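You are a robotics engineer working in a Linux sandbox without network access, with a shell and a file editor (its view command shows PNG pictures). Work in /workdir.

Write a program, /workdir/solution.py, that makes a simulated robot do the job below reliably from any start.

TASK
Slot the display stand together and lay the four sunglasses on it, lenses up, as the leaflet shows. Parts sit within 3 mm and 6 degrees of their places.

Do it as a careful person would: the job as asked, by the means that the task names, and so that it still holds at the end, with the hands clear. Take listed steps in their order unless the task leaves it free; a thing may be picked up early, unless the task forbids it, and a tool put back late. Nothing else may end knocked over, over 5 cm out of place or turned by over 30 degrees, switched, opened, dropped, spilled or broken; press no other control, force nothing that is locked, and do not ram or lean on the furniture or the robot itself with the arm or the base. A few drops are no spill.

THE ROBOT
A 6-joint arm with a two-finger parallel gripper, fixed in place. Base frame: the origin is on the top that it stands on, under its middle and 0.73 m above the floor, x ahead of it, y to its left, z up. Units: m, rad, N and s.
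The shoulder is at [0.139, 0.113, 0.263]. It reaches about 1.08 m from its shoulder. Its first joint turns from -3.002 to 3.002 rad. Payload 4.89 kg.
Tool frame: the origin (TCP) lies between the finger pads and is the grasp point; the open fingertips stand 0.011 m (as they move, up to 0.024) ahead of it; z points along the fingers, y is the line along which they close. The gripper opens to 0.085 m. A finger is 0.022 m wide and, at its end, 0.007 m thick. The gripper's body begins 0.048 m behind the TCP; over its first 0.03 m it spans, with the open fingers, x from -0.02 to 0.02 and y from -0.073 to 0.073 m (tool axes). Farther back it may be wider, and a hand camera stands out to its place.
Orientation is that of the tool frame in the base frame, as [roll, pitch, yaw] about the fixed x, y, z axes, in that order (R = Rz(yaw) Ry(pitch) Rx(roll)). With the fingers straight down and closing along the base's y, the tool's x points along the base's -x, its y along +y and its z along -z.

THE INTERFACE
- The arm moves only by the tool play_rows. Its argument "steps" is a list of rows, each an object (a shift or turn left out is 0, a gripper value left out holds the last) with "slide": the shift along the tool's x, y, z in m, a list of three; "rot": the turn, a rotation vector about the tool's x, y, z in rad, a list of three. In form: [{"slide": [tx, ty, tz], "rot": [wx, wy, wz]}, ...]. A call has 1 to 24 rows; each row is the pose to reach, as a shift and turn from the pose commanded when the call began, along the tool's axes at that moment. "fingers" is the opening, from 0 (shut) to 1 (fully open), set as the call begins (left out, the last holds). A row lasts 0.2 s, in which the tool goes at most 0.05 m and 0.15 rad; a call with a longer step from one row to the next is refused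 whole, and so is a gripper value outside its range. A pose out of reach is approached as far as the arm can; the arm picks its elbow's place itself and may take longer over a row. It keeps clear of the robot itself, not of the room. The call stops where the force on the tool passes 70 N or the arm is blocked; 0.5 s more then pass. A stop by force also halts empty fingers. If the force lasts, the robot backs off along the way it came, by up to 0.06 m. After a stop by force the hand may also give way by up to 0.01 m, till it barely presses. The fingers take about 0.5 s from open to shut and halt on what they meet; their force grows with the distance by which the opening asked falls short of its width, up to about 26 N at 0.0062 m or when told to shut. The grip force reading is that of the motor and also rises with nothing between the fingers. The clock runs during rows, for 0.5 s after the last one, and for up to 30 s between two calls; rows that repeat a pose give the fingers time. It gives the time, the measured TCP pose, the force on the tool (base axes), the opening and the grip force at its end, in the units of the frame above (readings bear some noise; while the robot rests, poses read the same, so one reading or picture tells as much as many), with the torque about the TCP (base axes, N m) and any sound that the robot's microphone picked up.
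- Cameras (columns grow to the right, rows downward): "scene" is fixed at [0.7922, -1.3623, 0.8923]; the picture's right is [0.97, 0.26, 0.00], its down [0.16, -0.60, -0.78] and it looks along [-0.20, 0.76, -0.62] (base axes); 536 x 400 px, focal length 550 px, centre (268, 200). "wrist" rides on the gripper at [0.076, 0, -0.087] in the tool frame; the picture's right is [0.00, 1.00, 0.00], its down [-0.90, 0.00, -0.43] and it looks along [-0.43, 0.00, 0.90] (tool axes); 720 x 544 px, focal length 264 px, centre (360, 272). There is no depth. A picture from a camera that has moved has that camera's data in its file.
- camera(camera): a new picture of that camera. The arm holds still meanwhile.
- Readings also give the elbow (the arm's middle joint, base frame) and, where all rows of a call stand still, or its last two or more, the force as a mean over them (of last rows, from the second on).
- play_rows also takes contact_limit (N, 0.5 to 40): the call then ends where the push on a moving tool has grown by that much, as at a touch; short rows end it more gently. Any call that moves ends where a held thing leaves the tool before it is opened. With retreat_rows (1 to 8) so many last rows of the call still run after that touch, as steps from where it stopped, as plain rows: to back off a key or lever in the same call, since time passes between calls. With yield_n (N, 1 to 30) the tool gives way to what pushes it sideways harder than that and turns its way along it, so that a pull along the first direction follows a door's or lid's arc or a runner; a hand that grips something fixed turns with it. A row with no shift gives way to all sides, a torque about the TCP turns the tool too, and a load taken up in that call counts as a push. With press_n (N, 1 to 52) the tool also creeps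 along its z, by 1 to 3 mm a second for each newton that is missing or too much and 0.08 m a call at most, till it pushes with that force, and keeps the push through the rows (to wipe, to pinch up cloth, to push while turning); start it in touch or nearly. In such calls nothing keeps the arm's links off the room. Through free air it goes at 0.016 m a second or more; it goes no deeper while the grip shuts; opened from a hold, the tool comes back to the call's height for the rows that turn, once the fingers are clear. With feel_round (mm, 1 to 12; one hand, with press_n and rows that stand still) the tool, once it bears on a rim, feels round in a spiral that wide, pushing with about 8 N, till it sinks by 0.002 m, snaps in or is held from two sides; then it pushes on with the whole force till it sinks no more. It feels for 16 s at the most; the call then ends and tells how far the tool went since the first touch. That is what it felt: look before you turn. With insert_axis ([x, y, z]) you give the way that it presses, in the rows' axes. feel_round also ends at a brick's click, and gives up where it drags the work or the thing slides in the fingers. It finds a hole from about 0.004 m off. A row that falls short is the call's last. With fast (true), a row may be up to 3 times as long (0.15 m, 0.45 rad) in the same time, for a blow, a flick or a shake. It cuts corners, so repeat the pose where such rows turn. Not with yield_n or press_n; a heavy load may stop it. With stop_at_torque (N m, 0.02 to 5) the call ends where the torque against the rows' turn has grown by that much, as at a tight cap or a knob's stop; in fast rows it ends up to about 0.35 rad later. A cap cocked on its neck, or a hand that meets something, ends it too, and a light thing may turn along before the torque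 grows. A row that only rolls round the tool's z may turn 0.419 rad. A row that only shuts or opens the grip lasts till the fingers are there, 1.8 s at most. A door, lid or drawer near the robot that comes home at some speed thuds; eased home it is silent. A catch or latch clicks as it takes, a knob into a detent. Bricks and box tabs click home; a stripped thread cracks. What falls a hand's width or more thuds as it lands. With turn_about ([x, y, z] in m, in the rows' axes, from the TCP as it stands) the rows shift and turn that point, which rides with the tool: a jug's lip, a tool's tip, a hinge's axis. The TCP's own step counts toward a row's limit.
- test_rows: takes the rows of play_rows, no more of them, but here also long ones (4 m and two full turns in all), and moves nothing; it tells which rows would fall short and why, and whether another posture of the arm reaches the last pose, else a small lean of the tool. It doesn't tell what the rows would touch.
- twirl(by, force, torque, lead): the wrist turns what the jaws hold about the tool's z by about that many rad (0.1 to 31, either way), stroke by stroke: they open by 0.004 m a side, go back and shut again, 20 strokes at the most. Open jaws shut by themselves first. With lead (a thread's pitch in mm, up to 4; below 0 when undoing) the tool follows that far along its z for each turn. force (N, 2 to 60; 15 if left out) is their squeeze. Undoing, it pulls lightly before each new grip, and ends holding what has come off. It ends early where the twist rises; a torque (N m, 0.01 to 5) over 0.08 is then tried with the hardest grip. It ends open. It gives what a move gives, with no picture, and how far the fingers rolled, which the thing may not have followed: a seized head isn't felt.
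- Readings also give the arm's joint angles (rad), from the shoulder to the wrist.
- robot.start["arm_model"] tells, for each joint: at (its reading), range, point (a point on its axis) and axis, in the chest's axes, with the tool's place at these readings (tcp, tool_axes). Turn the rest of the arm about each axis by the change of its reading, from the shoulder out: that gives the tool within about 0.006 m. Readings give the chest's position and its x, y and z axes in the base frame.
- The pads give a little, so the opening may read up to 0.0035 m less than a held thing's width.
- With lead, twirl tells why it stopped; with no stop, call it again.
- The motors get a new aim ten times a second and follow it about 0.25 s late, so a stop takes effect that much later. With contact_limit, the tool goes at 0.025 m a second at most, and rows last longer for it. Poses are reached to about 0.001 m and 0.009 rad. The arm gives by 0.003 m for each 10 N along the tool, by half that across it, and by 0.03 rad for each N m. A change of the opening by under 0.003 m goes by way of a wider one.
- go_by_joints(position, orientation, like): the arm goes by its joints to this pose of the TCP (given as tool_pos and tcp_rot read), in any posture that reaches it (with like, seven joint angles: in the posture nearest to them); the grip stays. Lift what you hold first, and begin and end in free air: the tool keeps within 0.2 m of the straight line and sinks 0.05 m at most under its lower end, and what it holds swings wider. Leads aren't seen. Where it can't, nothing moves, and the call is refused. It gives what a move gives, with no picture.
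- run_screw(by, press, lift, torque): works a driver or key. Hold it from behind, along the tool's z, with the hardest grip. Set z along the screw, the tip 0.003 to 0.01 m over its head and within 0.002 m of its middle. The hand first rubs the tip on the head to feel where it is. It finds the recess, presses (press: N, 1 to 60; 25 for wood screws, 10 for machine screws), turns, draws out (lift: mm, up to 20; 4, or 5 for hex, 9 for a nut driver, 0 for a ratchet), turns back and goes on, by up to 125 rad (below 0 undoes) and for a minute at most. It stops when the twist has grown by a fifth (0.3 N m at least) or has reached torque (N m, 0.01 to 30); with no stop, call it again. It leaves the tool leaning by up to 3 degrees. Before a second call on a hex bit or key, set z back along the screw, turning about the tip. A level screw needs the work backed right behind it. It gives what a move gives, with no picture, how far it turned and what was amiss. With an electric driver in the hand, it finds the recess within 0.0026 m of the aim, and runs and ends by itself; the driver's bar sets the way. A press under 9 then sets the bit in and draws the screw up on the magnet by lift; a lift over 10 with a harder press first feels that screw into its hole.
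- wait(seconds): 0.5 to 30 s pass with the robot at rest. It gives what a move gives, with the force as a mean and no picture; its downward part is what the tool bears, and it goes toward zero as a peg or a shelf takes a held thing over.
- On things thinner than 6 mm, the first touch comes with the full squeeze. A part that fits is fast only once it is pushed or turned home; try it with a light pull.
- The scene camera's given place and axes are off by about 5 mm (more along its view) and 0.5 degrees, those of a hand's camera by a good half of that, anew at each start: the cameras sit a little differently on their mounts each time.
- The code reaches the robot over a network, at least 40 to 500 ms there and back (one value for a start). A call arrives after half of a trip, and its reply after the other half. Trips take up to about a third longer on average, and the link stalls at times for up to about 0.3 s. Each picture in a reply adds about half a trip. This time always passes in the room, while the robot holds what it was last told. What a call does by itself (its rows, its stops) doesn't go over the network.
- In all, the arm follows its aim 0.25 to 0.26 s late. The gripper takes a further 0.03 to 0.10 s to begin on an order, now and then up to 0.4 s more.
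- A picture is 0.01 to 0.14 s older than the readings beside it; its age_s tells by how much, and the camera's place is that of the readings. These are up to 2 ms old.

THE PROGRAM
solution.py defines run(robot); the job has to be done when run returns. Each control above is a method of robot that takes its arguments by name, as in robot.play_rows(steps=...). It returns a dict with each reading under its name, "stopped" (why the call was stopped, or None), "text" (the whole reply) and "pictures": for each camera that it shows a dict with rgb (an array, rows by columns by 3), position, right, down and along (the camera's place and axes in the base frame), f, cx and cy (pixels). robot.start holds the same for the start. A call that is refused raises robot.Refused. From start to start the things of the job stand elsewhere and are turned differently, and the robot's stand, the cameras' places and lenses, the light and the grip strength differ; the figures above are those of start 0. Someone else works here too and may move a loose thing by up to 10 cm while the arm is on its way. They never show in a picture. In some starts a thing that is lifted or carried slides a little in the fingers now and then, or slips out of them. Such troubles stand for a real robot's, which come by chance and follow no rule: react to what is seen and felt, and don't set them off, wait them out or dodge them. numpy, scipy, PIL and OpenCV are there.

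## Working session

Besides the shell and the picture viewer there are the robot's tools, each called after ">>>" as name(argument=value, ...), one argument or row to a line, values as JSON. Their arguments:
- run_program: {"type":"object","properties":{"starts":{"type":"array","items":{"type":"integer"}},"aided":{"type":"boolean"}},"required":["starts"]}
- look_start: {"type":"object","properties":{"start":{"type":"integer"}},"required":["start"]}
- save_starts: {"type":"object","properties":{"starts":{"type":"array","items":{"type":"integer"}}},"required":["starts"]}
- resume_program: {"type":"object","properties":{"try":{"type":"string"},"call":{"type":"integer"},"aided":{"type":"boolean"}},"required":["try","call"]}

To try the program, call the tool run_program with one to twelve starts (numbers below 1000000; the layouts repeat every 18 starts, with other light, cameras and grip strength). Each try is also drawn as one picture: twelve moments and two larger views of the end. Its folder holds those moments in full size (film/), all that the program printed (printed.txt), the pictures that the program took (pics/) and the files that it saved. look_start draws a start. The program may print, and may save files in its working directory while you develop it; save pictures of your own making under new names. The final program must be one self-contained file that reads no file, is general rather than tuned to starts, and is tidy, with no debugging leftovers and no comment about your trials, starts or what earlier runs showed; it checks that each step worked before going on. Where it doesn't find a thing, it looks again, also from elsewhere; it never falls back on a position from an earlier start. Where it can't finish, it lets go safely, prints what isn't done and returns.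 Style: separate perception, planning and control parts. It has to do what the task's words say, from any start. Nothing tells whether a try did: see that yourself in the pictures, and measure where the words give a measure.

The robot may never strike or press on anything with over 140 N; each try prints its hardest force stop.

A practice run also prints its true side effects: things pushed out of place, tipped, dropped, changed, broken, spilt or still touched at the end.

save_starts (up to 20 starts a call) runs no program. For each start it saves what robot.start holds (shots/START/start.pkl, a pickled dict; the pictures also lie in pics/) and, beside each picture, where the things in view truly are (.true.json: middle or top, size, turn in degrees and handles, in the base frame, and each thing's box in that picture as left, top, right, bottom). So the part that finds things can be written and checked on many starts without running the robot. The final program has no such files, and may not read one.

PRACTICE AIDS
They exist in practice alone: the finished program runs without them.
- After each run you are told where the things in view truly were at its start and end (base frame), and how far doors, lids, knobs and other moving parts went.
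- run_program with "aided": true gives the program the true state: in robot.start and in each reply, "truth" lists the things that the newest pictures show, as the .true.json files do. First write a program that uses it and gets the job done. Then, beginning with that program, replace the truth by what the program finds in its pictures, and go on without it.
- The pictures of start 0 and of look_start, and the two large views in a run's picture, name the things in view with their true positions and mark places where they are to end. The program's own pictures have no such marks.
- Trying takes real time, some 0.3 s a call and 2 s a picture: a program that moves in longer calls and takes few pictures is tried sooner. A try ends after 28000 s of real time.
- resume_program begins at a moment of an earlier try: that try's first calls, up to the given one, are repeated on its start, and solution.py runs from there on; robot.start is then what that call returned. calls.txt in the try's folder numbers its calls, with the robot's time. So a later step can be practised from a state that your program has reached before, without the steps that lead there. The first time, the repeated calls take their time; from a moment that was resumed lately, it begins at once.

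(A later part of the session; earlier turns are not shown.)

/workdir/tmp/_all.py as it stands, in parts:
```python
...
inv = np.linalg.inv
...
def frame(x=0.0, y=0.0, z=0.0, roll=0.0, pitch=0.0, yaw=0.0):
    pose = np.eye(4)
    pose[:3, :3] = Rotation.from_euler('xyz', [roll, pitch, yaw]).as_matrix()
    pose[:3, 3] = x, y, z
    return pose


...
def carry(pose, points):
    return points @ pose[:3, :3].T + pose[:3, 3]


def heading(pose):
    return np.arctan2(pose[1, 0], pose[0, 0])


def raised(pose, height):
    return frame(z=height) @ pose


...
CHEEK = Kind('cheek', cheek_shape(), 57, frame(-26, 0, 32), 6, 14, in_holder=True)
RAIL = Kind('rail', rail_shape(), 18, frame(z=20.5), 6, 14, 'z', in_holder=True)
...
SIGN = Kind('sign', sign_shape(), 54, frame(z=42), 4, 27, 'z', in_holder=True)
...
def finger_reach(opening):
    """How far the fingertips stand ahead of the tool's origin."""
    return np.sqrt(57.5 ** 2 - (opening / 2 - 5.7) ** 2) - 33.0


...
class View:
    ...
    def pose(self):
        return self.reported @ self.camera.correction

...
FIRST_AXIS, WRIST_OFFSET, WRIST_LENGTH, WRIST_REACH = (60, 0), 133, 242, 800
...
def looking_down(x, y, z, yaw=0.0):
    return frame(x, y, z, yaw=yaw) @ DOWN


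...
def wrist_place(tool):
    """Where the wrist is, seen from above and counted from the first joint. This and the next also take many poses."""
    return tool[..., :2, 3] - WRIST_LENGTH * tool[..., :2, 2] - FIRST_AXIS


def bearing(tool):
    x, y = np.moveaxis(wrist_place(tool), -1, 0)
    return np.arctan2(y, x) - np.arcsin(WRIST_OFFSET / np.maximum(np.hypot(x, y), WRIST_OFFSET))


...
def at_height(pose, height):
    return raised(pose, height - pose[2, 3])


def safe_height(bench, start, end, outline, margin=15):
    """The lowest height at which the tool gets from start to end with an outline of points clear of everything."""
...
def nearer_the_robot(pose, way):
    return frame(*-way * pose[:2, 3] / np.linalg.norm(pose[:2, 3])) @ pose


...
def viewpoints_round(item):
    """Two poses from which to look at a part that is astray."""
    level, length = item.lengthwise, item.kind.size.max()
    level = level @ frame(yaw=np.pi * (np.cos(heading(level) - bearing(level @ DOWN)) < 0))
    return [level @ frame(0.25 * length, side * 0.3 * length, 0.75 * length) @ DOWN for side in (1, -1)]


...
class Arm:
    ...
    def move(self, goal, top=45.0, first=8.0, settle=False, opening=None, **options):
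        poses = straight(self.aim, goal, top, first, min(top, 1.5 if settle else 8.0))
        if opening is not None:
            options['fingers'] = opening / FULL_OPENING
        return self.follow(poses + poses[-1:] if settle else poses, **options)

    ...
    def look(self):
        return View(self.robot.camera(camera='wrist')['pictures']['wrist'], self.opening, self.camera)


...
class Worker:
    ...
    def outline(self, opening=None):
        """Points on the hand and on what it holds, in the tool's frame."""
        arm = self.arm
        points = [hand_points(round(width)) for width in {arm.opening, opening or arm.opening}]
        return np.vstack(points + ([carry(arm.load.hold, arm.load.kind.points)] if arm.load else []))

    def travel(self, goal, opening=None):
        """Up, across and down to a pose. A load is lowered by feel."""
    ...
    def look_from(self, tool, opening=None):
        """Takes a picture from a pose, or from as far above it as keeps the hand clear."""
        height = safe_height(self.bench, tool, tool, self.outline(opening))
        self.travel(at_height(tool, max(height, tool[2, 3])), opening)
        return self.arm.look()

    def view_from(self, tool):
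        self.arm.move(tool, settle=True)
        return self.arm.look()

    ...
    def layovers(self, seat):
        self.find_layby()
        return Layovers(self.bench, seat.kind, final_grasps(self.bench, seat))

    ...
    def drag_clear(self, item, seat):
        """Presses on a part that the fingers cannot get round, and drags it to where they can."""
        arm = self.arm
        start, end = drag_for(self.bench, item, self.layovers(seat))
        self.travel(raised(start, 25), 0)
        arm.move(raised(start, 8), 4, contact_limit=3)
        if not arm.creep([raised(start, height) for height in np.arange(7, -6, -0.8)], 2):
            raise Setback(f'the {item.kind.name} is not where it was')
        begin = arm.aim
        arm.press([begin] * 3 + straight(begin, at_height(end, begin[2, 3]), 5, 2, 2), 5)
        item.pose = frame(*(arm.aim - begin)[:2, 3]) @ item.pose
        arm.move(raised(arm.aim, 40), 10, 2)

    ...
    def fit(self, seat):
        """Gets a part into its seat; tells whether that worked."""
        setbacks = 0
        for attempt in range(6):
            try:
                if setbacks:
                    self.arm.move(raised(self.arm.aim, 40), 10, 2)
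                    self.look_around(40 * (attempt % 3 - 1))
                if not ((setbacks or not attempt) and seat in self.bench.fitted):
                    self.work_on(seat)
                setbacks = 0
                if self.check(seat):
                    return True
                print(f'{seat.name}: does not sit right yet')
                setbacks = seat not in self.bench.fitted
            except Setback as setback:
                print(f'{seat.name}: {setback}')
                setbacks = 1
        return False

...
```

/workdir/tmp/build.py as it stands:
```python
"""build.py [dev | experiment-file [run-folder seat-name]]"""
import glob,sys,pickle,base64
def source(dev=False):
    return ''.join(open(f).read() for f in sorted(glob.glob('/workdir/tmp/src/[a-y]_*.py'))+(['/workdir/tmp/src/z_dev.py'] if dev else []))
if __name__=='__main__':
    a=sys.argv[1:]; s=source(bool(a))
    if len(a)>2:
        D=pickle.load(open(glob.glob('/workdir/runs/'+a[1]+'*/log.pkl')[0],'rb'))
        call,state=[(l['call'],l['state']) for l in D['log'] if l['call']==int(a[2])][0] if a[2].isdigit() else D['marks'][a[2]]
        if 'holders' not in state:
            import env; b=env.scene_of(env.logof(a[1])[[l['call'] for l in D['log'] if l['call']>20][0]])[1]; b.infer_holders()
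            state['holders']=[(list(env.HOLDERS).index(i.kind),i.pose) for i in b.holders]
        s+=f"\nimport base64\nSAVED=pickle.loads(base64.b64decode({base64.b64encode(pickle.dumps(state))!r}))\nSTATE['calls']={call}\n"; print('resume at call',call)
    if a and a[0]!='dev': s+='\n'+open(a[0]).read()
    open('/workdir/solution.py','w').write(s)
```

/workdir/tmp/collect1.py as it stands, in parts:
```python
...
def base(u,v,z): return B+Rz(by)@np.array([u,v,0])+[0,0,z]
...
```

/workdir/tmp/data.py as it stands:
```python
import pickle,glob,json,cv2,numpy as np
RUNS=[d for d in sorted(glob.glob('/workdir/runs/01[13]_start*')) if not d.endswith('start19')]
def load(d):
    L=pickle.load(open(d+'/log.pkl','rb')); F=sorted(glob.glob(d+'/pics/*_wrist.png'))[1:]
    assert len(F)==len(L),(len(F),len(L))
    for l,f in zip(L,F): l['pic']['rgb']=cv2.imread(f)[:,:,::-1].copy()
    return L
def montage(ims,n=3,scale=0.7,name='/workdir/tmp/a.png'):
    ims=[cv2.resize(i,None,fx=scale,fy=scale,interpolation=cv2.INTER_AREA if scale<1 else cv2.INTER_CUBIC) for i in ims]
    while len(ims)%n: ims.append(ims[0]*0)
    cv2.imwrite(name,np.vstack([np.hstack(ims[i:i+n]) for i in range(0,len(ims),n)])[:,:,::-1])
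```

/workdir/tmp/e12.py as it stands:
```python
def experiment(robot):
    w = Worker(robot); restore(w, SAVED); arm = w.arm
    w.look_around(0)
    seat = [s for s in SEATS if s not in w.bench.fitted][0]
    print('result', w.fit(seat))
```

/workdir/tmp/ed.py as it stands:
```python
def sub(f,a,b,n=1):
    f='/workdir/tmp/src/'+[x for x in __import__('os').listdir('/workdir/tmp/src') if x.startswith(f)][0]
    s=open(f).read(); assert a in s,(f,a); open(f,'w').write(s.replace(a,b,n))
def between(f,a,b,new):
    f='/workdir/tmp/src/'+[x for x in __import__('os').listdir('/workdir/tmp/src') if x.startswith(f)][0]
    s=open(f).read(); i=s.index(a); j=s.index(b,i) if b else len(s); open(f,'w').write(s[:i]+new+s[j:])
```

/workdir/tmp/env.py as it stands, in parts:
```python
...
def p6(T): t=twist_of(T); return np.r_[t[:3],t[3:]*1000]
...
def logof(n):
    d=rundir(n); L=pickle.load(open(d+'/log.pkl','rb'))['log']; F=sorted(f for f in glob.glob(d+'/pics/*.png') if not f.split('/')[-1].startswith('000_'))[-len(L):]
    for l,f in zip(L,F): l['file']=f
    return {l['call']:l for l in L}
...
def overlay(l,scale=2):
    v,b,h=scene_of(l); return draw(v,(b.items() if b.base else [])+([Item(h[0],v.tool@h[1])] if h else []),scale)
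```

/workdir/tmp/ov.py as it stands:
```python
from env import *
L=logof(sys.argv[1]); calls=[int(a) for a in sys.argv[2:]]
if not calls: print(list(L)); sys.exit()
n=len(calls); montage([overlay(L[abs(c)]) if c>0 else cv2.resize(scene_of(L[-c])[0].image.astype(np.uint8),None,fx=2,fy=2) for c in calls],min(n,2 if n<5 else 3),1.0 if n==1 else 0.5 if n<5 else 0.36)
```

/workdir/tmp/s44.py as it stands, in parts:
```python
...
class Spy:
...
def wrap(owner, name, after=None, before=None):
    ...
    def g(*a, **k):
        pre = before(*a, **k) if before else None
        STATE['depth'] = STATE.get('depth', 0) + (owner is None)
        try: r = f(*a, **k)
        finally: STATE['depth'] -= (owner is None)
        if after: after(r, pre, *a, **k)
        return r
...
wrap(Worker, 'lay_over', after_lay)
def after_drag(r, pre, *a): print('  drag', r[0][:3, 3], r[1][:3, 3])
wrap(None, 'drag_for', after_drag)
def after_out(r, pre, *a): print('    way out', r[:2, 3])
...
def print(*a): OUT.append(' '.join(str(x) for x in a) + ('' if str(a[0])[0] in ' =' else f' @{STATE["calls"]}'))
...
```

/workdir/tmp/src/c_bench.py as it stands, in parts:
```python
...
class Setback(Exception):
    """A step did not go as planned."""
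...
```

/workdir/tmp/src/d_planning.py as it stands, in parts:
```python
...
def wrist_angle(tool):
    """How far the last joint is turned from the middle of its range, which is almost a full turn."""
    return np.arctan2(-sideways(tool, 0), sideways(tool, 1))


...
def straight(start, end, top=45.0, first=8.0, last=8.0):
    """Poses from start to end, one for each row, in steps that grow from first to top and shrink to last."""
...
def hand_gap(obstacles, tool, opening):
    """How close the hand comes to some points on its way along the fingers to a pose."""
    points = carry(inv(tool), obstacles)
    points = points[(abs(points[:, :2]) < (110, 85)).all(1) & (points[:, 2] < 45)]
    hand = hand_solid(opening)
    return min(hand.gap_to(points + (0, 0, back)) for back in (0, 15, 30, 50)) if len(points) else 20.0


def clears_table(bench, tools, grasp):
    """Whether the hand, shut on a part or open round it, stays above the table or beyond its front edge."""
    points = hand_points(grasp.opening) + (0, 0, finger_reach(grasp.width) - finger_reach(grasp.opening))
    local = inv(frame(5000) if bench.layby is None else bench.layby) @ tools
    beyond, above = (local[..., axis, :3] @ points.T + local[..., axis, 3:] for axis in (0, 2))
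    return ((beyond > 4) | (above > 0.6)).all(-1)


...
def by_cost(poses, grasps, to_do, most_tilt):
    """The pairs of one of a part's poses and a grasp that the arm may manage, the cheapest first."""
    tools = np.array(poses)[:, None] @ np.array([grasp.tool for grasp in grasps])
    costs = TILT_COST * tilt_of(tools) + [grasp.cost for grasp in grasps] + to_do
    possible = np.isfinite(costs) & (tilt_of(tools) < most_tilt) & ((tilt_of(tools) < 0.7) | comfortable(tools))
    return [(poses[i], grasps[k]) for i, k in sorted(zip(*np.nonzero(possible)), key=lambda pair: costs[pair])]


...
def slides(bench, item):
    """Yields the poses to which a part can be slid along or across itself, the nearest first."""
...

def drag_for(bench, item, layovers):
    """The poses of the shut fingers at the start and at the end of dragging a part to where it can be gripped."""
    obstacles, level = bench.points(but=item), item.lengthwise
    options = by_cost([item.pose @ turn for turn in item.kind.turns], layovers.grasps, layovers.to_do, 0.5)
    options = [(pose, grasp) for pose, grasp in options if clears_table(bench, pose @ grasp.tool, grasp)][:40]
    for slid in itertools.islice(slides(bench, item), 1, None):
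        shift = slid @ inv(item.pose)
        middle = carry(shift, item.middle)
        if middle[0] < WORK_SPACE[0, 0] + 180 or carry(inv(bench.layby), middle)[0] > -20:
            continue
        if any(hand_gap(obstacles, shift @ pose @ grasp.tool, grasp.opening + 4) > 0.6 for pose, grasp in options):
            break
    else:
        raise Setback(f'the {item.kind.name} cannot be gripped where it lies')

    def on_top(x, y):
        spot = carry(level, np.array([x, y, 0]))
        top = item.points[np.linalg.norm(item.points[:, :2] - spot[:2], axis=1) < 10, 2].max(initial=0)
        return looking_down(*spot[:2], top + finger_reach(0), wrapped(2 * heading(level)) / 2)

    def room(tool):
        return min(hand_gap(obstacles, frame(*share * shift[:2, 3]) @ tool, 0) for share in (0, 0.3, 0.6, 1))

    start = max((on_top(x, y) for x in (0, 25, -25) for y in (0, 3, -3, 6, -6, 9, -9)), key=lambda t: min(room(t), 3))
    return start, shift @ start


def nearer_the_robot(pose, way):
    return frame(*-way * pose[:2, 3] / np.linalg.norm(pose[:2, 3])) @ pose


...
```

```bash
cd /workdir && grep -v "^    \(refine\|search\|length\)" runs/040*/trace.txt | cut -c1-400; cp tmp/s44.py solution.py
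```

```text
    anyway ['0.72,0.68*0.90/311', '0.71,0.67*0.81/268', '0.70,0.66*0.81/277'] [ 481.  -449.6   72.7]
== rail of step 3 call 128 clock 265.9 cpu 5
    ! 129 ['heard: thud']
  examine 132 False [ 480.9 -450.1   72.9] [-30.1  35.5  88.5] [ 15.5  93.4 -32.2]
rail of step 3: the rail is not where it was @132
    anyway ['0.90,0.88*0.82/534', '0.89,0.88*0.82/534', '0.90,0.88*0.82/534'] [ 417.8 -167.    12.4]
  examine 145 True [ 417.9 -167.3   11.4] [-99.9  -4.1  -0.1] [-2.6 61.9 78.5]
    layby [649.9  92.3   0.   -0.   -0.   -1.2]
    no grasp [ 417.9 -167.3   11.4]
rail of step 3: the rail cannot be gripped where it lies @148
    anyway ['0.88,0.87*0.85/618', '0.88,0.87*0.84/618', '0.88,0.87*0.84/618'] [ 418.  -166.9   12.1]
  examine 163 True [ 417.8 -167.4   11.4] [-99.9  -4.2  -0.2] [-2.7 61.8 78.6]
    no grasp [ 417.8 -167.4   11.4]
rail of step 3: the rail cannot be gripped where it lies @163
    anyway ['0.90,0.89*0.86/701', '0.90,0.89*0.86/701', '0.90,0.89*0.86/701'] [ 418.  -166.9   11.9]
  examine 178 True [ 418.1 -167.2   11.8] [99.9  4.2 -0.4] [-2.3 61.7 78.6]
    no grasp [ 418.1 -167.2   11.8]
rail of step 3: the rail cannot be gripped where it lies @178
    anyway ['0.91,0.89*0.84/677', '0.90,0.88*0.84/677', '0.90,0.88*0.84/677'] [ 417.9 -167.1   12.2]
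  examine 192 True [ 418.1 -167.3   11.8] [99.9  4.3 -0.2] [-2.5 61.6 78.7]
    no grasp [ 418.1 -167.3   11.8]
rail of step 3: the rail cannot be gripped where it lies @192
    anyway ['0.90,0.88*0.86/628', '0.90,0.88*0.86/627', '0.90,0.88*0.86/627'] [ 417.9 -167.    12.2]
  examine 207 True [ 418.  -167.2   11.6] [99.9  4.2 -0. ] [-2.6 61.6 78.7]
    no grasp [ 418.  -167.2   11.6]
rail of step 3: the rail cannot be gripped where it lies @207
result False @207
end calls 207 clock 448.9 cpu 53 @207
```

>>> resume_program(
  try="028_start44",
  call=117,
  aided=true,
)

```text
start 44: the program ran to its end; ended at 264 s after 14 calls; force stops 0; side effects: none; picture: runs/041_start44/film.png
truly, at the start (base frame, m): stand base middle [0.44, -0.44, 0.009], turned 90.0 degrees; stepped cheek middle [0.421, -0.157, 0.057], turned 90.0 degrees; forked post middle [0.594, -0.149, 0.075], turned 90.0 degrees; stepped cheek middle [0.421, -0.121, 0.057], turned 90.0 degrees; forked post middle [0.594, -0.093, 0.075], turned 90.0 degrees; mirror sign middle [0.439, -0.084, 0.054], turned -180.0 degrees; front rail middle [0.51, -0.76, 0.018], turned 179.0 degrees; shelf board middle [0.542, -0.658, 0.015], turned 179.0 degrees; white sunglasses middle [0.539, -0.22, 0.013], turned -168.0 degrees; front rail middle [0.338, -0.757, 0.018], turned 179.0 degrees; shelf board middle [0.356, -0.654, 0.015], turned 179.0 degrees; green sunglasses middle [0.353, -0.284, 0.013], turned 172.0 degrees; front rail middle [0.51, -0.724, 0.018], turned 179.0 degrees; shelf board middle [0.543, -0.578, 0.015], turned 179.0 degrees; purple sunglasses middle [0.545, -0.289, 0.013], turned 177.0 degrees; front rail middle [0.338, -0.721, 0.018], turned 179.0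 degrees
truly, at the end (base frame, m): stand base middle [0.44, -0.44, 0.009], turned 90.0 degrees; stepped cheek middle [0.45, -0.39, 0.057], turned 90.0 degrees; forked post middle [0.594, -0.149, 0.075], turned 90.0 degrees; stepped cheek middle [0.45, -0.49, 0.057], turned 90.0 degrees; forked post middle [0.594, -0.093, 0.075], turned 90.0 degrees; mirror sign middle [0.439, -0.084, 0.054], turned -180.0 degrees; front rail middle [0.509, -0.749, 0.015], turned 180.0 degrees; shelf board middle [0.542, -0.658, 0.015], turned 179.0 degrees; white sunglasses middle [0.539, -0.22, 0.013], turned -168.0 degrees; front rail middle [0.338, -0.757, 0.018], turned 179.0 degrees; shelf board middle [0.356, -0.654, 0.015], turned 179.0 degrees; green sunglasses middle [0.353, -0.284, 0.013], turned 173.0 degrees; front rail middle [0.571, -0.44, 0.038], turned 90.0 degrees; shelf board middle [0.543, -0.578, 0.015], turned 179.0 degrees; purple sunglasses middle [0.545, -0.289, 0.013], turned 177.0 degrees; front rail middle [0.338, -0.721, 0.018], turned 179.0 degrees
rail of step 2: the arm was held up @126
rail of step 2: the arm was held up @127
rail of step 2: the arm was held up @128
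rail of step 2: the arm was held up @129
rail of step 2: the arm was held up @130
rail of step 2: the arm was held up @131
result False @131
end calls 131 clock 264.3 cpu 5 @131
```

```bash
cd /workdir && grep -v "^    \(refine\|search\|length\)" runs/041*/trace.txt | cut -c1-400
```

```text
    anyway ['0.93,0.93*0.82/537', '0.94,0.94*0.81/537', '0.94,0.94*0.81/537'] [ 509.5 -749.6   15. ]
== rail of step 2 call 123 clock 246.1 cpu 5
    ! 126 ['out of reach, approached as far as the arm can: row 6 (row 6: joint 3 at its end (1 is at the shoulder); short by 0.009 m and 0.0 rad)']
rail of step 2: the arm was held up @126
    ! 127 ['out of reach, approached as far as the arm can: row 5 (row 5: joint 3 at its end (1 is at the shoulder); short by 0.01 m and 0.0 rad)']
rail of step 2: the arm was held up @127
    ! 128 ['out of reach, approached as far as the arm can: row 5 (row 5: joint 3 at its end (1 is at the shoulder); short by 0.01 m and 0.0 rad)']
rail of step 2: the arm was held up @128
    ! 129 ['out of reach, approached as far as the arm can: row 5 (row 5: joint 3 at its end (1 is at the shoulder); short by 0.01 m and 0.0 rad)']
rail of step 2: the arm was held up @129
    ! 130 ['out of reach, approached as far as the arm can: row 4 (row 4: joint 3 at its end (1 is at the shoulder); short by 0.01 m and 0.0 rad)']
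rail of step 2: the arm was held up @130
    ! 131 ['out of reach, approached as far as the arm can: row 4 (row 4: joint 3 at its end (1 is at the shoulder); short by 0.009 m and 0.0 rad)']
rail of step 2: the arm was held up @131
result False @131
end calls 131 clock 264.3 cpu 5 @131
```

```bash
cd /workdir/tmp && python3 ov.py 040 143 145 && python3 - <<'E'
from ed import *
between('d_','def viewpoint(','def viewpoints_round(','''def within_reach(tool):
    """A pose that looks down, shifted towards the robot or away from it as far as the arm needs."""
    height = tool[2, 3]
    farthest = np.hypot(np.sqrt(WRIST_REACH ** 2 - (height - 20) ** 2) + 100, WRIST_OFFSET)
    too_far = max(np.linalg.norm(wrist_place(tool)) - farthest, 0)
    too_near = max((320 if height > 150 else 360) - np.linalg.norm(tool[:2, 3]), 0)
    return nearer_the_robot(tool, too_far - too_near)


def viewpoint(bench, item):
    """A pose from which to look at a loose part. Upright plates are seen from the side that faces the stand."""
    grip = item.pose @ item.kind.grip
    aside = 55 * np.sign((inv(grip) @ bench.base.pose)[1, 3]) * (item.kind in (CHEEK, RAIL, SIGN))
    return looking_down(*carry(grip, np.array([0, aside, 70])), heading(grip))


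''')
between('e_','    def look_from(','    def view_from(','''    def look_from(self, tool, opening=None):
        """Takes a picture from a pose, or from as near it as the arm can reach and keep clear."""
        for _ in range(2):
            tool = within_reach(tool)
            tool = at_height(tool, max(tool[2, 3], safe_height(self.bench, tool, tool, self.outline(opening))))
        self.travel(tool, opening)
        return self.arm.look()

''')
E
```

```text
Traceback (most recent call last):
  File "/workdir/tmp/ov.py", line 4, in <module>
    n=len(calls); montage([overlay(L[abs(c)]) if c>0 else cv2.resize(scene_of(L[-c])[0].image.astype(np.uint8),None,fx=2,fy=2) for c in calls],min(n,2 if n<5 else 3),1.0 if n==1 else 0.5 if n<5 else 0.36)
                                   ~^^^^^^^^
KeyError: 143
```

View /workdir/tmp/a.png

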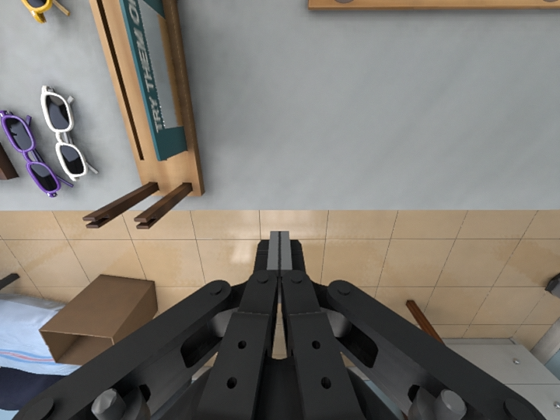

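```bash
cd /workdir/tmp && python3 ov.py 040; python3 - <<'E'
from ed import *
between('d_','def viewpoint(','def viewpoints_round(','''def within_reach(tool):
    """A pose that looks down, shifted towards the robot or away from it as far as the arm needs."""
    height = tool[2, 3]
    farthest = np.hypot(np.sqrt(WRIST_REACH ** 2 - (height - 20) ** 2) + 100, WRIST_OFFSET)
    too_far = max(np.linalg.norm(wrist_place(tool)) - farthest, 0)
    too_near = max((320 if height > 150 else 360) - np.linalg.norm(tool[:2, 3]), 0)
    return nearer_the_robot(tool, too_far - too_near)


def viewpoint(bench, item):
    """A pose from which to look at a loose part. Upright plates are seen from the side that faces the stand."""
    grip = item.pose @ item.kind.grip
    aside = 55 * np.sign((inv(grip) @ bench.base.pose)[1, 3]) * (item.kind in (CHEEK, RAIL, SIGN))
    return looking_down(*carry(grip, np.array([0, aside, 70])), heading(grip))


''')
between('e_','    def look_from(','    def view_from(','''    def look_from(self, tool, opening=None):
        """Takes a picture from a pose, or from as near it as the arm can reach and keep clear."""
        for _ in range(2):
            tool = within_reach(tool)
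            tool = at_height(tool, max(tool[2, 3], safe_height(self.bench, tool, tool, self.outline(opening))))
        self.travel(tool, opening)
        return self.arm.look()

''')
E
python3 - <<'E'
import sys; sys.path.insert(0,'/workdir/tmp')
from env import *
L=logof('040'); c=[k for k in L if 140<k<=145]; print(c)
montage([overlay(L[k]) for k in c[-2:]],2,0.55)
E
```

```text
[124, 126, 128, 130, 132, 135, 137, 139, 142, 145, 148, 151, 153, 155, 157, 160, 163, 166, 168, 170, 172, 175, 178, 181, 183, 185, 187, 189, 192, 195, 197, 199, 201, 204, 207]
[142, 145]
```

View /workdir/tmp/a.png

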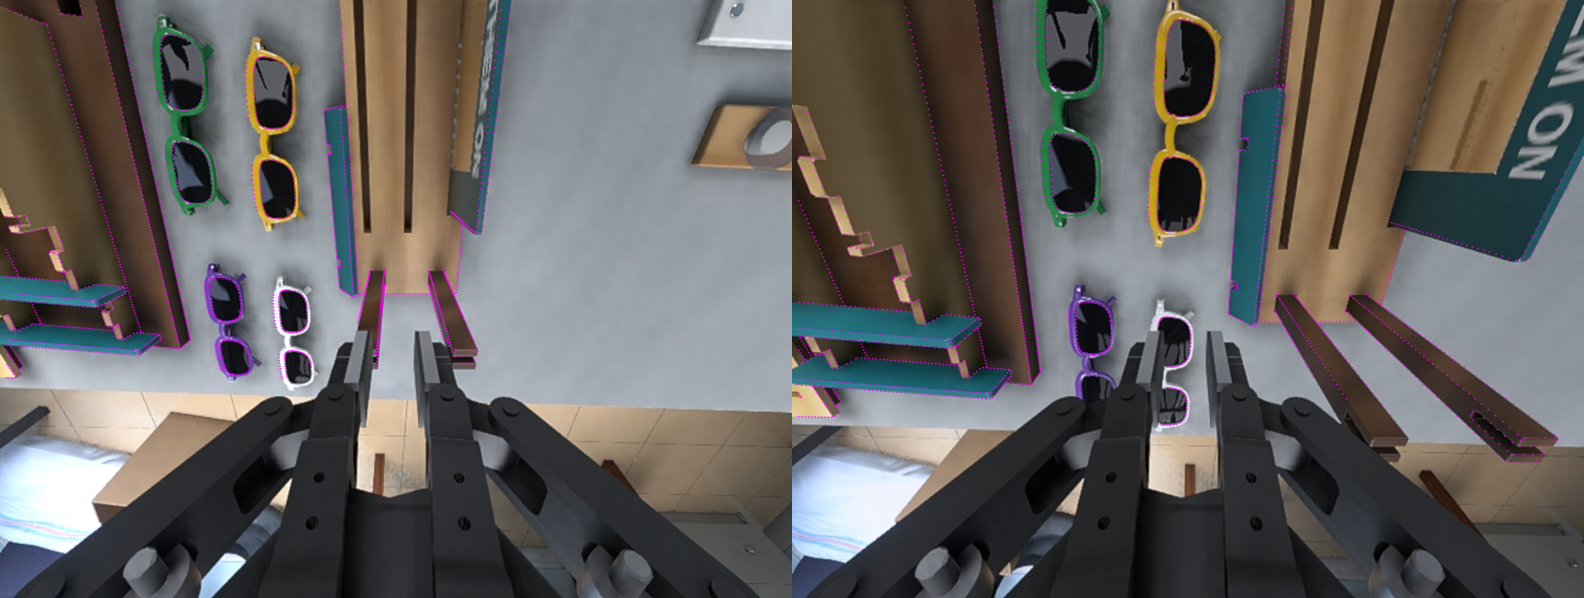

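```bash
cd /workdir/tmp && python3 - <<'E'
from ed import *
between('d_','def drag_for(','def nearer_the_robot(','''def slide_into_the_open(bench, item, layovers):
    """The shift that takes a part to where it can be gripped. One that leans on something is first got to lie flat."""
    obstacles = bench.points(but=item)
    options = by_cost([item.pose @ turn for turn in item.kind.turns], layovers.grasps, layovers.to_do, 0.5)
    options = [(pose, grasp) for pose, grasp in options if clears_table(bench, pose @ grasp.tool, grasp)][:40]
    for slid in itertools.islice(slides(bench, item), 1, None):
        shift = slid @ inv(item.pose)
        middle = carry(shift, item.middle)
        if (np.linalg.norm(middle[:2]) > 380 and carry(inv(bench.layby), middle)[0] < -20
                and any(hand_gap(obstacles, shift @ pose @ g.tool, g.opening + 4) > 0.6 for pose, g in options)):
            return shift
    face = item.pose[:3, item.kind.size.argmin()]
    downhill = face[:2] * np.sign(face[2])
    if np.linalg.norm(downhill) < 0.1:
        raise Setback(f'the {item.kind.name} cannot be gripped where it lies')
    return frame(*20 * downhill / np.linalg.norm(downhill))


def fingertips_on(bench, item, shift):
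    """A pose for the shut fingers on top of a part, near its middle, from which they have room to drag it."""
    obstacles, points, level = bench.points(but=item), item.points, item.lengthwise

    def on_top(x, y, turn):
        spot = carry(level, np.array([x, y, 0]))
        top = points[np.linalg.norm(points[:, :2] - spot[:2], axis=1) < 10, 2].max(initial=0)
        return looking_down(*spot[:2], top + finger_reach(0), heading(level) + turn)

    def room(tool):
        return min(3, *(hand_gap(obstacles, frame(*share * shift[:2, 3]) @ tool, 0) for share in (0, 0.3, 0.6, 1)))

    ways = itertools.product((0, 25, -25, 50, -50), (0, 3, -3, 6, -6, 9, -9), np.pi / 2 * np.array([0, 2, 1, 3]))
    return max((tool for tool in itertools.starmap(on_top, ways) if abs(wrist_angle(tool)) < 2), key=room)


''')
sub('e_','''        start, end = drag_for(self.bench, item, self.layovers(seat))
''','''        shift = slide_into_the_open(self.bench, item, self.layovers(seat))
        start = fingertips_on(self.bench, item, shift)
''')
sub('e_','straight(begin, at_height(end, begin[2, 3]), 5, 2, 2), 5)','straight(begin, shift @ begin, 5, 2, 2), 4)')
sub('e_','self.arm.move(raised(self.arm.aim, 40), 10, 2)\n                    self.look_around','self.arm.move(within_reach(raised(self.arm.aim, 40)), 10, 2)\n                    self.look_around')
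sub('z_',"""def after_drag(r, pre, *a): print('  drag', r[0][:3, 3], r[1][:3, 3])
wrap(None, 'drag_for', after_drag)""","""def after_drag(r, pre, b, item, shift): print('  drag', STATE['calls'], r[:3, 3], shift[:2, 3], 'room', round(hand_gap(b.points(item), r, 0), 1))
wrap(None, 'fingertips_on', after_drag)""")
E
grep -n "def within_reach" -A8 src/d_planning.py; python3 build.py e12.py 040 133
```

```text
315:def within_reach(tool):
316-    """A pose that looks down, shifted towards the robot or away from it as far as the arm needs."""
317-    height = tool[2, 3]
318-    farthest = np.hypot(np.sqrt(WRIST_REACH ** 2 - (height - 20) ** 2) + 100, WRIST_OFFSET)
319-    too_far = max(np.linalg.norm(wrist_place(tool)) - farthest, 0)
320-    too_near = max((320 if height > 150 else 360) - np.linalg.norm(tool[:2, 3]), 0)
321-    return nearer_the_robot(tool, too_far - too_near)
322-
323-Traceback (most recent call last):
  File "/workdir/tmp/build.py", line 9, in <module>
    call,state=[(l['call'],l['state']) for l in D['log'] if l['call']==int(a[2])][0] if a[2].isdigit() else D['marks'][a[2]]
               ~~~~~~~~~~~~~~~~~~~~~~~~~~~~~~~~~~~~~~~~~~~~~~~~~~~~~~~~~~~~~~~~~~^^^
IndexError: list index out of range
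```

```bash
cd /workdir/tmp && python3 build.py e12.py 040 135
```

```text
resume at call 135
```

>>> resume_program(
  try="040_start49",
  call=135,
  aided=true,
)

```text
start 49: the program ran to its end; ended at 542 s after 123 calls; force stops 0; side effects: none; picture: runs/042_start49/film.png
truly, at the start (base frame, m): stand base middle [0.414, -0.426, 0.009], turned 86.0 degrees; stepped cheek middle [0.303, -0.149, 0.057], turned 92.0 degrees; forked post middle [0.476, -0.134, 0.075], turned 92.0 degrees; stepped cheek middle [0.302, -0.113, 0.057], turned 92.0 degrees; forked post middle [0.474, -0.078, 0.075], turned 92.0 degrees; mirror sign middle [0.318, -0.075, 0.054], turned -178.0 degrees; front rail middle [0.511, -0.759, 0.018], turned -178.0 degrees; shelf board middle [0.54, -0.651, 0.015], turned -179.0 degrees; white sunglasses middle [0.552, -0.221, 0.013], turned 180.0 degrees; front rail middle [0.339, -0.764, 0.018], turned -178.0 degrees; shelf board middle [0.354, -0.654, 0.015], turned -179.0 degrees; green sunglasses middle [0.358, -0.284, 0.013], turned 175.0 degrees; front rail middle [0.51, -0.723, 0.018], turned -178.0 degrees; shelf board middle [0.538, -0.571, 0.015], turned -179.0 degrees; purple sunglasses middle [0.541, -0.287, 0.013], turned 179.0 degrees; front rail middle [0.338, -0.728, 0.018], turned -178.0 degrees
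truly, at the end (base frame, m): stand base middle [0.414, -0.426, 0.009], turned 86.0 degrees; stepped cheek middle [0.427, -0.377, 0.057], turned 86.0 degrees; forked post middle [0.476, -0.134, 0.075], turned 92.0 degrees; stepped cheek middle [0.421, -0.477, 0.057], turned 86.0 degrees; forked post middle [0.474, -0.078, 0.075], turned 92.0 degrees; mirror sign middle [0.318, -0.075, 0.054], turned -178.0 degrees; front rail middle [0.482, -0.431, 0.06], turned 87.0 degrees; shelf board middle [0.54, -0.651, 0.015], turned -179.0 degrees; white sunglasses middle [0.552, -0.221, 0.013], turned 180.0 degrees; front rail middle [0.339, -0.764, 0.018], turned -178.0 degrees; shelf board middle [0.354, -0.654, 0.015], turned -179.0 degrees; green sunglasses middle [0.358, -0.284, 0.013], turned 175.0 degrees; front rail middle [0.545, -0.436, 0.038], turned 87.0 degrees; shelf board middle [0.538, -0.571, 0.015], turned -179.0 degrees; purple sunglasses middle [0.541, -0.287, 0.013], turned 179.0 degrees; front rail middle [0.417, -0.166, 0.012], turned -178.0 degrees
rail of step 3: the rail is not where it was @162
rail of step 3: the rail is not where it was @191
rail of step 3: the rail is not where it was @220
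rail of step 3: the arm was held up @228
rail of step 3: the arm was held up @229
rail of step 3: the rail is not where it was @258
result False @258
end calls 258 clock 542.2 cpu 50 @258
```

```bash
cd /workdir && grep -v "^    \(refine\|search\|length\)" runs/042*/trace.txt | cut -c1-300; cd tmp; python3 build.py e12.py 028_start44 117
```

```text
    anyway ['0.88,0.86*0.80/533', '0.88,0.86*0.80/533', '0.88,0.85*0.80/533'] [ 417.8 -166.7   12. ]
== rail of step 3 call 141 clock 292.5 cpu 5
  examine 147 True [ 418.  -167.3   11.3] [99.9  4.2  0.2] [-2.8 61.7 78.7]
    layby [650.   92.7   0.   -0.   -0.    2.8]
    no grasp [ 418.  -167.3   11.3]
  drag 150 [ 418.  -167.3   48.8] [  0.8 -20. ] room 8.9
  examine 162 False [ 418.8 -187.3   11.3] [99.9  4.2  0.2] [-2.8 61.7 78.7]
rail of step 3: the rail is not where it was @162
    anyway ['0.92,0.89*0.84/675', '0.91,0.89*0.84/675', '0.91,0.89*0.84/675'] [ 418.1 -166.9   12.1]
  examine 177 True [ 417.8 -167.4   11.7] [-99.9  -4.3   0. ] [-2.6 61.7 78.6]
    no grasp [ 417.8 -167.4   11.7]
  drag 177 [ 417.8 -167.4   49.2] [  0.9 -20. ] room 9.3
  examine 191 False [ 418.7 -187.3   11.7] [-99.9  -4.3   0. ] [-2.6 61.7 78.6]
rail of step 3: the rail is not where it was @191
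    anyway ['0.90,0.88*0.85/645', '0.89,0.86*0.86/646', '0.89,0.86*0.86/646'] [ 417.9 -166.9   12.1]
  examine 206 True [ 417.8 -167.4   10.8] [-99.9  -4.1  -0.3] [-2.8 62.1 78.4]
    no grasp [ 417.8 -167.4   10.8]
  drag 206 [ 417.8 -167.4   48.3] [  0.8 -20. ] room 8.4
  examine 220 False [ 418.5 -187.3   10.8] [-99.9  -4.1  -0.3] [-2.8 62.1 78.4]
rail of step 3: the rail is not where it was @220
    ! 228 ['the forearm leant on something, up to 31 N', 'stops so far: 1', 'stopped in row 9: the arm was blocked; the commanded pose is now the measured one']
rail of step 3: the arm was held up @228
    ! 229 ['the forearm leant on something, up to 89 N', 'hardest press of base, trunk or arm so far: 87 N', 'stops so far: 2', 'stopped in row 6: the arm was blocked (forearm on something outside); the commanded pose is now the measured one']
rail of step 3: the arm was held up @229
    ! 230 ['hardest press of base, trunk or arm so far: 87 N', 'stops so far: 2']
    ! 231 ['hardest press of base, trunk or arm so far: 87 N', 'stops so far: 2']
    ! 233 ['hardest press of base, trunk or arm so far: 87 N', 'stops so far: 2']
    ! 235 ['hardest press of base, trunk or arm so far: 87 N', 'stops so far: 2']
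    ! 237 ['hardest press of base, trunk or arm so far: 87 N', 'stops so far: 2']
    anyway ['0.89,0.88*0.85/649', '0.89,0.87*0.85/620', '0.89,0.87*0.85/620'] [ 417.7 -166.6   12.2]
    ! 239 ['hardest press of base, trunk or arm so far: 87 N', 'stops so far: 2']
    ! 240 ['hardest press of base, trunk or arm so far: 87 N', 'stops so far: 2']
    ! 242 ['hardest press of base, trunk or arm so far: 87 N', 'stops so far: 2']
    ! 243 ['hardest press of base, trunk or arm so far: 87 N', 'stops so far: 2']
  examine 244 True [ 417.5 -166.9   11.5] [99.9  4.3 -0. ] [-2.6 60.7 79.5]
    no grasp [ 417.5 -166.9   11.5]
  drag 244 [ 417.5 -166.9   49. ] [  0.9 -20. ] room 9.0
    ! 245 ['hardest press of base, trunk or arm so far: 87 N', 'stops so far: 2']
    ! 246 ['hardest press of base, trunk or arm so far: 87 N', 'stops so far: 2']
    ! 247 ['hardest press of base, trunk or arm so far: 87 N', 'stops so far: 2']
    ! 248 ['hardest press of base, trunk or arm so far: 87 N', 'stops so far: 2']
    ! 249 ['hardest press of base, trunk or arm so far: 87 N', 'stops so far: 2']
    ! 250 ['hardest press of base, trunk or arm so far: 87 N', 'stops so far: 2']
    ! 251 ['hardest press of base, trunk or arm so far: 87 N', 'stops so far: 2']
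    ! 252 ['hardest press of base, trunk or arm so far: 87 N', 'stops so far: 2']
    ! 253 ['hardest press of base, trunk or arm so far: 87 N', 'stops so far: 2']
    ! 254 ['hardest press of base, trunk or arm so far: 87 N', 'stops so far: 2']
    ! 256 ['hardest press of base, trunk or arm so far: 87 N', 'stops so far: 2']
    ! 257 ['hardest press of base, trunk or arm so far: 87 N', 'stops so far: 2']
  examine 258 False [ 418.3 -186.8   11.5] [99.9  4.3 -0. ] [-2.6 60.7 79.5]
rail of step 3: the rail is not where it was @258
result False @258
end calls 258 clock 542.2 cpu 50 @258
resume at call 117
```

>>> resume_program(
  try="028_start44",
  call=117,
  aided=true,
)

```text
start 44: the program ran to its end; ended at 326 s after 46 calls; force stops 0; side effects: none; picture: runs/043_start44/film.png
truly, at the start (base frame, m): stand base middle [0.44, -0.44, 0.009], turned 90.0 degrees; stepped cheek middle [0.421, -0.157, 0.057], turned 90.0 degrees; forked post middle [0.594, -0.149, 0.075], turned 90.0 degrees; stepped cheek middle [0.421, -0.121, 0.057], turned 90.0 degrees; forked post middle [0.594, -0.093, 0.075], turned 90.0 degrees; mirror sign middle [0.439, -0.084, 0.054], turned -180.0 degrees; front rail middle [0.51, -0.76, 0.018], turned 179.0 degrees; shelf board middle [0.542, -0.658, 0.015], turned 179.0 degrees; white sunglasses middle [0.539, -0.22, 0.013], turned -168.0 degrees; front rail middle [0.338, -0.757, 0.018], turned 179.0 degrees; shelf board middle [0.356, -0.654, 0.015], turned 179.0 degrees; green sunglasses middle [0.353, -0.284, 0.013], turned 172.0 degrees; front rail middle [0.51, -0.724, 0.018], turned 179.0 degrees; shelf board middle [0.543, -0.578, 0.015], turned 179.0 degrees; purple sunglasses middle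 [0.545, -0.289, 0.013], turned 177.0 degrees; front rail middle [0.338, -0.721, 0.018], turned 179.0 degrees
truly, at the end (base frame, m): stand base middle [0.44, -0.44, 0.009], turned 90.0 degrees; stepped cheek middle [0.45, -0.39, 0.057], turned 90.0 degrees; forked post middle [0.594, -0.149, 0.075], turned 90.0 degrees; stepped cheek middle [0.45, -0.49, 0.057], turned 90.0 degrees; forked post middle [0.594, -0.093, 0.075], turned 90.0 degrees; mirror sign middle [0.439, -0.084, 0.054], turned -180.0 degrees; front rail middle [0.509, -0.749, 0.015], turned 180.0 degrees; shelf board middle [0.542, -0.658, 0.015], turned 179.0 degrees; white sunglasses middle [0.539, -0.22, 0.013], turned -168.0 degrees; front rail middle [0.338, -0.757, 0.018], turned 179.0 degrees; shelf board middle [0.356, -0.654, 0.015], turned 179.0 degrees; green sunglasses middle [0.353, -0.284, 0.013], turned 173.0 degrees; front rail middle [0.571, -0.44, 0.038], turned 90.0 degrees; shelf board middle [0.543, -0.578, 0.015], turned 179.0 degrees; purple sunglasses middle [0.545, -0.289, 0.013], turned 177.0 degrees; front rail middle [0.508, -0.44, 0.06], turned 90.0 degrees
rail of step 2: the fingers met something on the way to the rail @132
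result True @163
end calls 163 clock 326.4 cpu 11 @163
```

```bash
cd /workdir && grep -v "^    \(refine\|search\|length\)" runs/043*/trace.txt | cut -c1-300
```

```text
== rail of step 2 call 123 clock 246.1 cpu 3
    grasp True 6 [ 0.  0. 20.] [   0.    0. -100.] cost 0.0 room 2.1 at [ 508.9 -755.5   17.5] tilt 0.0
rail of step 2: the fingers met something on the way to the rail @132
    grasp True 6 [ 0.  0. 20.] [   0.    0. -100.] cost 0.0 room 2.0 at [ 338.1 -720.9   17.5] tilt 0.01
    fingers 0 5.9 [ 0.7 -0.5  0.2]
    peck 155 1 [ 12.  -10.5  17.7  -0.9 -30.    1.3] [-0.1  0.3  0.9]
    hold [ 0.6 -0.2  2.2  0.4 -0.  -1.3]
    peck 158 0 [  0.5  -0.2   3.   -1.  -30.    1. ] [-0.4  0.1 -1.1]
    peck 159 1 [ 0.4  0.4  0.5  0.2 -5.   2.1] [0.4 0.5 0.7]
    fingers 16 15.8 [ 0.2 -0.4  0.2]
  placed rail of step 2 True [ 0.4  0.7 -0.  -7.2 -0.  -0.4]
result True @163
end calls 163 clock 326.4 cpu 11 @163
```

```bash
cd /workdir && ls runs/042_start49/film; sed -n 220,231p runs/042_start49/calls.txt; cd tmp; python3 - <<'E'
from env import *
L=logof('042')
for c in L:
    if 218<c<238: print(c,p6(L[c]['state']['pose'])[:3])
E
```

```text
00_255s.png
01_274s.png
02_311s.png
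03_328s.png
04_347s.png
05_368s.png
06_411s.png
07_433s.png
08_456s.png
09_482s.png
10_537s.png
11_542s.png
220 462.0 s camera
221 464.7 s play_rows
222 468.1 s play_rows
223 468.2 s camera
224 471.7 s play_rows
225 471.8 s camera
226 476.5 s play_rows
227 476.6 s camera
228 479.2 s play_rows
229 481.9 s play_rows
230 483.7 s play_rows
231 488.1 s play_rows
220 [ 459.7 -233.2  127.6]
223 [ 374.2 -426.7  329.4]
225 [ 375.5 -666.7  330.4]
227 [ 373.5 -176.4  330.1]
232 [ 454.6 -426.2  330.5]
234 [ 454.6 -665.7  329.5]
236 [ 453.3 -177.3  330.2]
```

View /workdir/runs/042_start49/film.png

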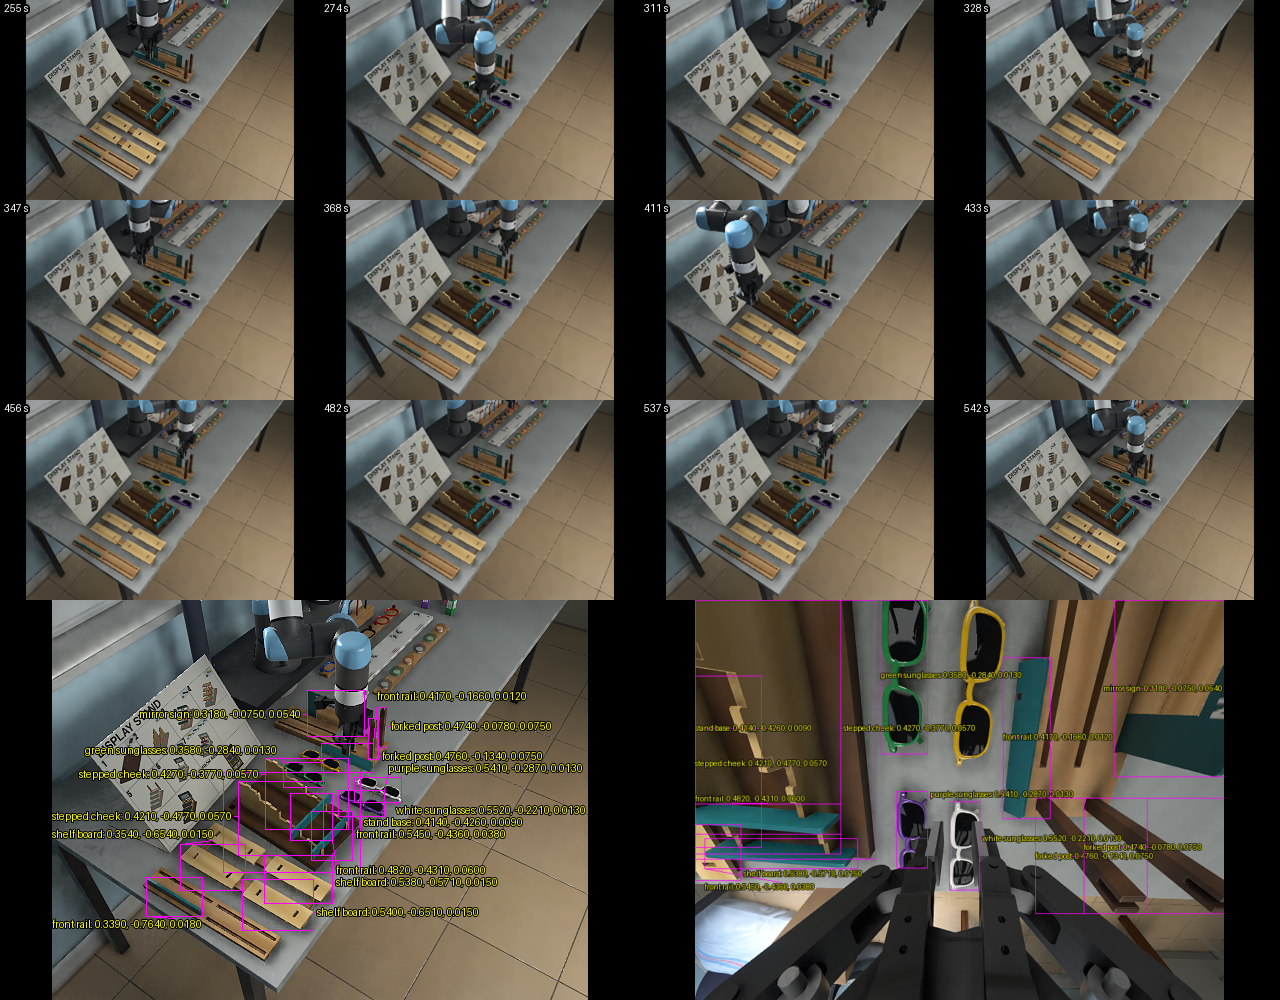

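```bash
cd /workdir/tmp; grep -l "leant" ../runs/*/trace.txt; python3 - <<'E'
from env import *
def elbow(t):
    r=np.linalg.norm(wrist_place(t)); a=np.sqrt(r*r-133**2)-99.7; h=t[2,3]+242-263; d=np.hypot(a,h)
    ang=np.arctan2(h,a)+np.arccos((425**2+d*d-392.2**2)/(2*425*d)); re=425*np.cos(ang); b=bearing(t)
    return np.array([60+re*np.cos(b),re*np.sin(b),263+425*np.sin(ang)])
print(elbow(looking_down(609,-219.5,324.9)),elbow(looking_down(374,50,330)))
import os
for s in range(18):
    f=glob.glob(f'/workdir/shots/{s}/pics/*wrist*.true.json')+glob.glob(f'/workdir/shots/{s}/*/*scene*.true.json')
    T=[t for g in f for t in (lambda j:j if isinstance(j,list) else j.get('things',j))(json.load(open(g)))]
    sg=[t for t in T if 'sign' in t['name']][0]; c=1000*np.array(sg.get('centre',sg.get('middle')))
    print(s,c[:2],elbow(looking_down(c[0],c[1],275)).round(), elbow(looking_down(c[0]-44,c[1]-36,240)).round(),elbow(looking_down(c[0],c[1]-55,166)).round())
E
```

```text
../runs/028_start46/trace.txt
../runs/032_start46/trace.txt
../runs/034_start54/trace.txt
../runs/042_start49/trace.txt
[141.89 -56.9  676.14] [-129.91   53.31  639.45]
0 [453. -10.] [-21.  31. 679.] [-42.  58. 672.] [ 61.  -1. 688.]
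1 [339. -49.] [-119.  140.  622.] [-102.  208.  597.] [-26.  92. 669.]
2 [441.  59.] [-34.  19. 677.] [-68.  45. 666.] [ 43.   6. 688.]
3 [354. -34.] [-116.  115.  632.] [-111.  180.  608.] [-23.  76. 673.]
4 [355.  14.] [-133.   86.  632.] [-148.  156.  599.] [-44.  71. 669.]
5 [396. -58.] [-67.  82. 660.] [-69. 123. 649.] [ 23.  32. 685.]
6 [305. -61.] [-129.  194.  591.] [-82. 270. 559.] [-38. 139. 652.]
7 [365. -59.] [-93. 113. 643.] [-86. 165. 626.] [ -1.  60. 679.]
8 [439. -84.] [-18.  50. 678.] [-24.  75. 673.] [ 65.  -4. 688.]
9 [344. -43.] [-119.  131.  625.] [-106.  198.  600.] [-26.  87. 670.]
10 [399.   6.] [-82.  58. 659.] [-103.  104.  642.] [  6.  33. 683.]
11 [350.   1.] [-134.   99.  628.] [-142.  172.  595.] [-44.  79. 667.]
12 [376. -48.] [-89.  98. 649.] [-89. 149. 632.] [  3.  51. 681.]
13 [318. -75.] [-112.  178.  608.] [-75. 242. 585.] [-22. 114. 664.]
14 [364. -53.] [-97. 112. 642.] [-91. 167. 624.] [ -5.  62. 678.]
15 [312. -43.] [-141.  175.  595.] [-104.  258.  558.] [-49. 133. 652.]
16 [334. -59.] [-116.  150.  619.] [-93. 216. 595.] [-23.  97. 668.]
17 [354. -57.] [-103.  125.  635.] [-91. 183. 616.] [-10.  73. 676.]
```

View /workdir/runs/042_start49/film/09_482s.png

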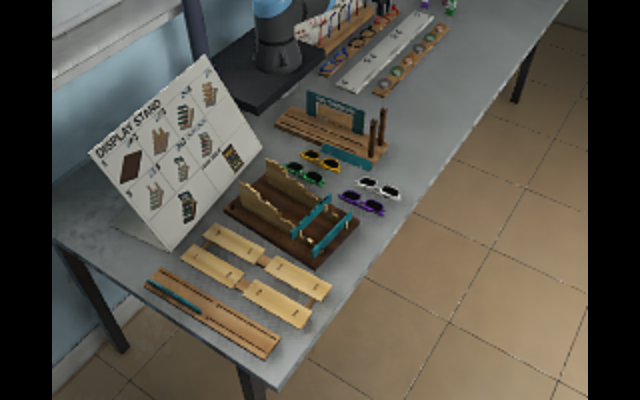

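```bash
cd /workdir/tmp; for r in 028_start46 032_start46 034_start54; do echo $r; grep -v "^    \(refine\|search\|length\)" ../runs/$r/trace.txt | grep -B4 -A2 "leant" | cut -c1-220 | head -24; done; grep -h "^    !" ../runs/03[24]*/trace.txt | sed 's/[0-9.]\+/N/g' | sort | uniq -c | sort -rn | cut -c1-250 | head -20
```

```text
028_start46
    push 163 0 [64.1 -0.1 29.4  0.4 -4.   0.4] [-0.3  0.1  0.7]
  placed board of step 1 True [ 0.4  0.5 -0.   1.6  0.   8.2]
== board of step 2 call 166 clock 371.7 cpu 41
    lean [ 0. -0.] 5.1 -5.6
    ! 174 ['the forearm leant on something, up to 6 N']
    fingers 0 50.0 [ 0.2 -0.1 -0.5]
    peck 183 1 [-0.3 -0.   5.3 -0.5  1.5 -1.8] [-0.2 -0.7  0.2]
032_start46
    push 170 0 [63.9 -0.2 29.4  1.6  0.   1.3] [-1.1  0.  -0.1]
  placed board of step 1 True [-0.1  1.  -0.   1.5  0.   3.9]
== board of step 2 call 173 clock 382.3 cpu 42
    lean [ 0. -0.] 4.9 -5.5
    ! 181 ['the forearm leant on something, up to 5 N']
    fingers 0 49.8 [ 0.1 -0.6  0.4]
    peck 190 1 [-0.1  0.2  5.1 -2.5  0.6 -2.1] [ 0.6 -0.4  0.6]
034_start54
    push 187 0 [65.1  0.3 29.5 -3.6 -3.  -0.2] [0.  0.3 0.4]
  placed board of step 1 True [-0.1  0.4 -0.   1.7  0.   5.8]
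== board of step 2 call 190 clock 400.5 cpu 47
    lean [76.  0. 16.] [   0.    0. -100.] 13.4 -5.6
    ! 197 ['the forearm leant on something, up to 5 N']
    fingers 0 50.0 [-0.2  0.5  1.4]
    peck 207 1 [-0.1 -0.   5.3 -1.5  0.7 -3.5] [-0.2  0.5  0.8]
      8     ! N ['stopped in row N: the held thing left the tool; the commanded pose is now the measured one']
      2     ! N ['the forearm leant on something, up to N N']
```

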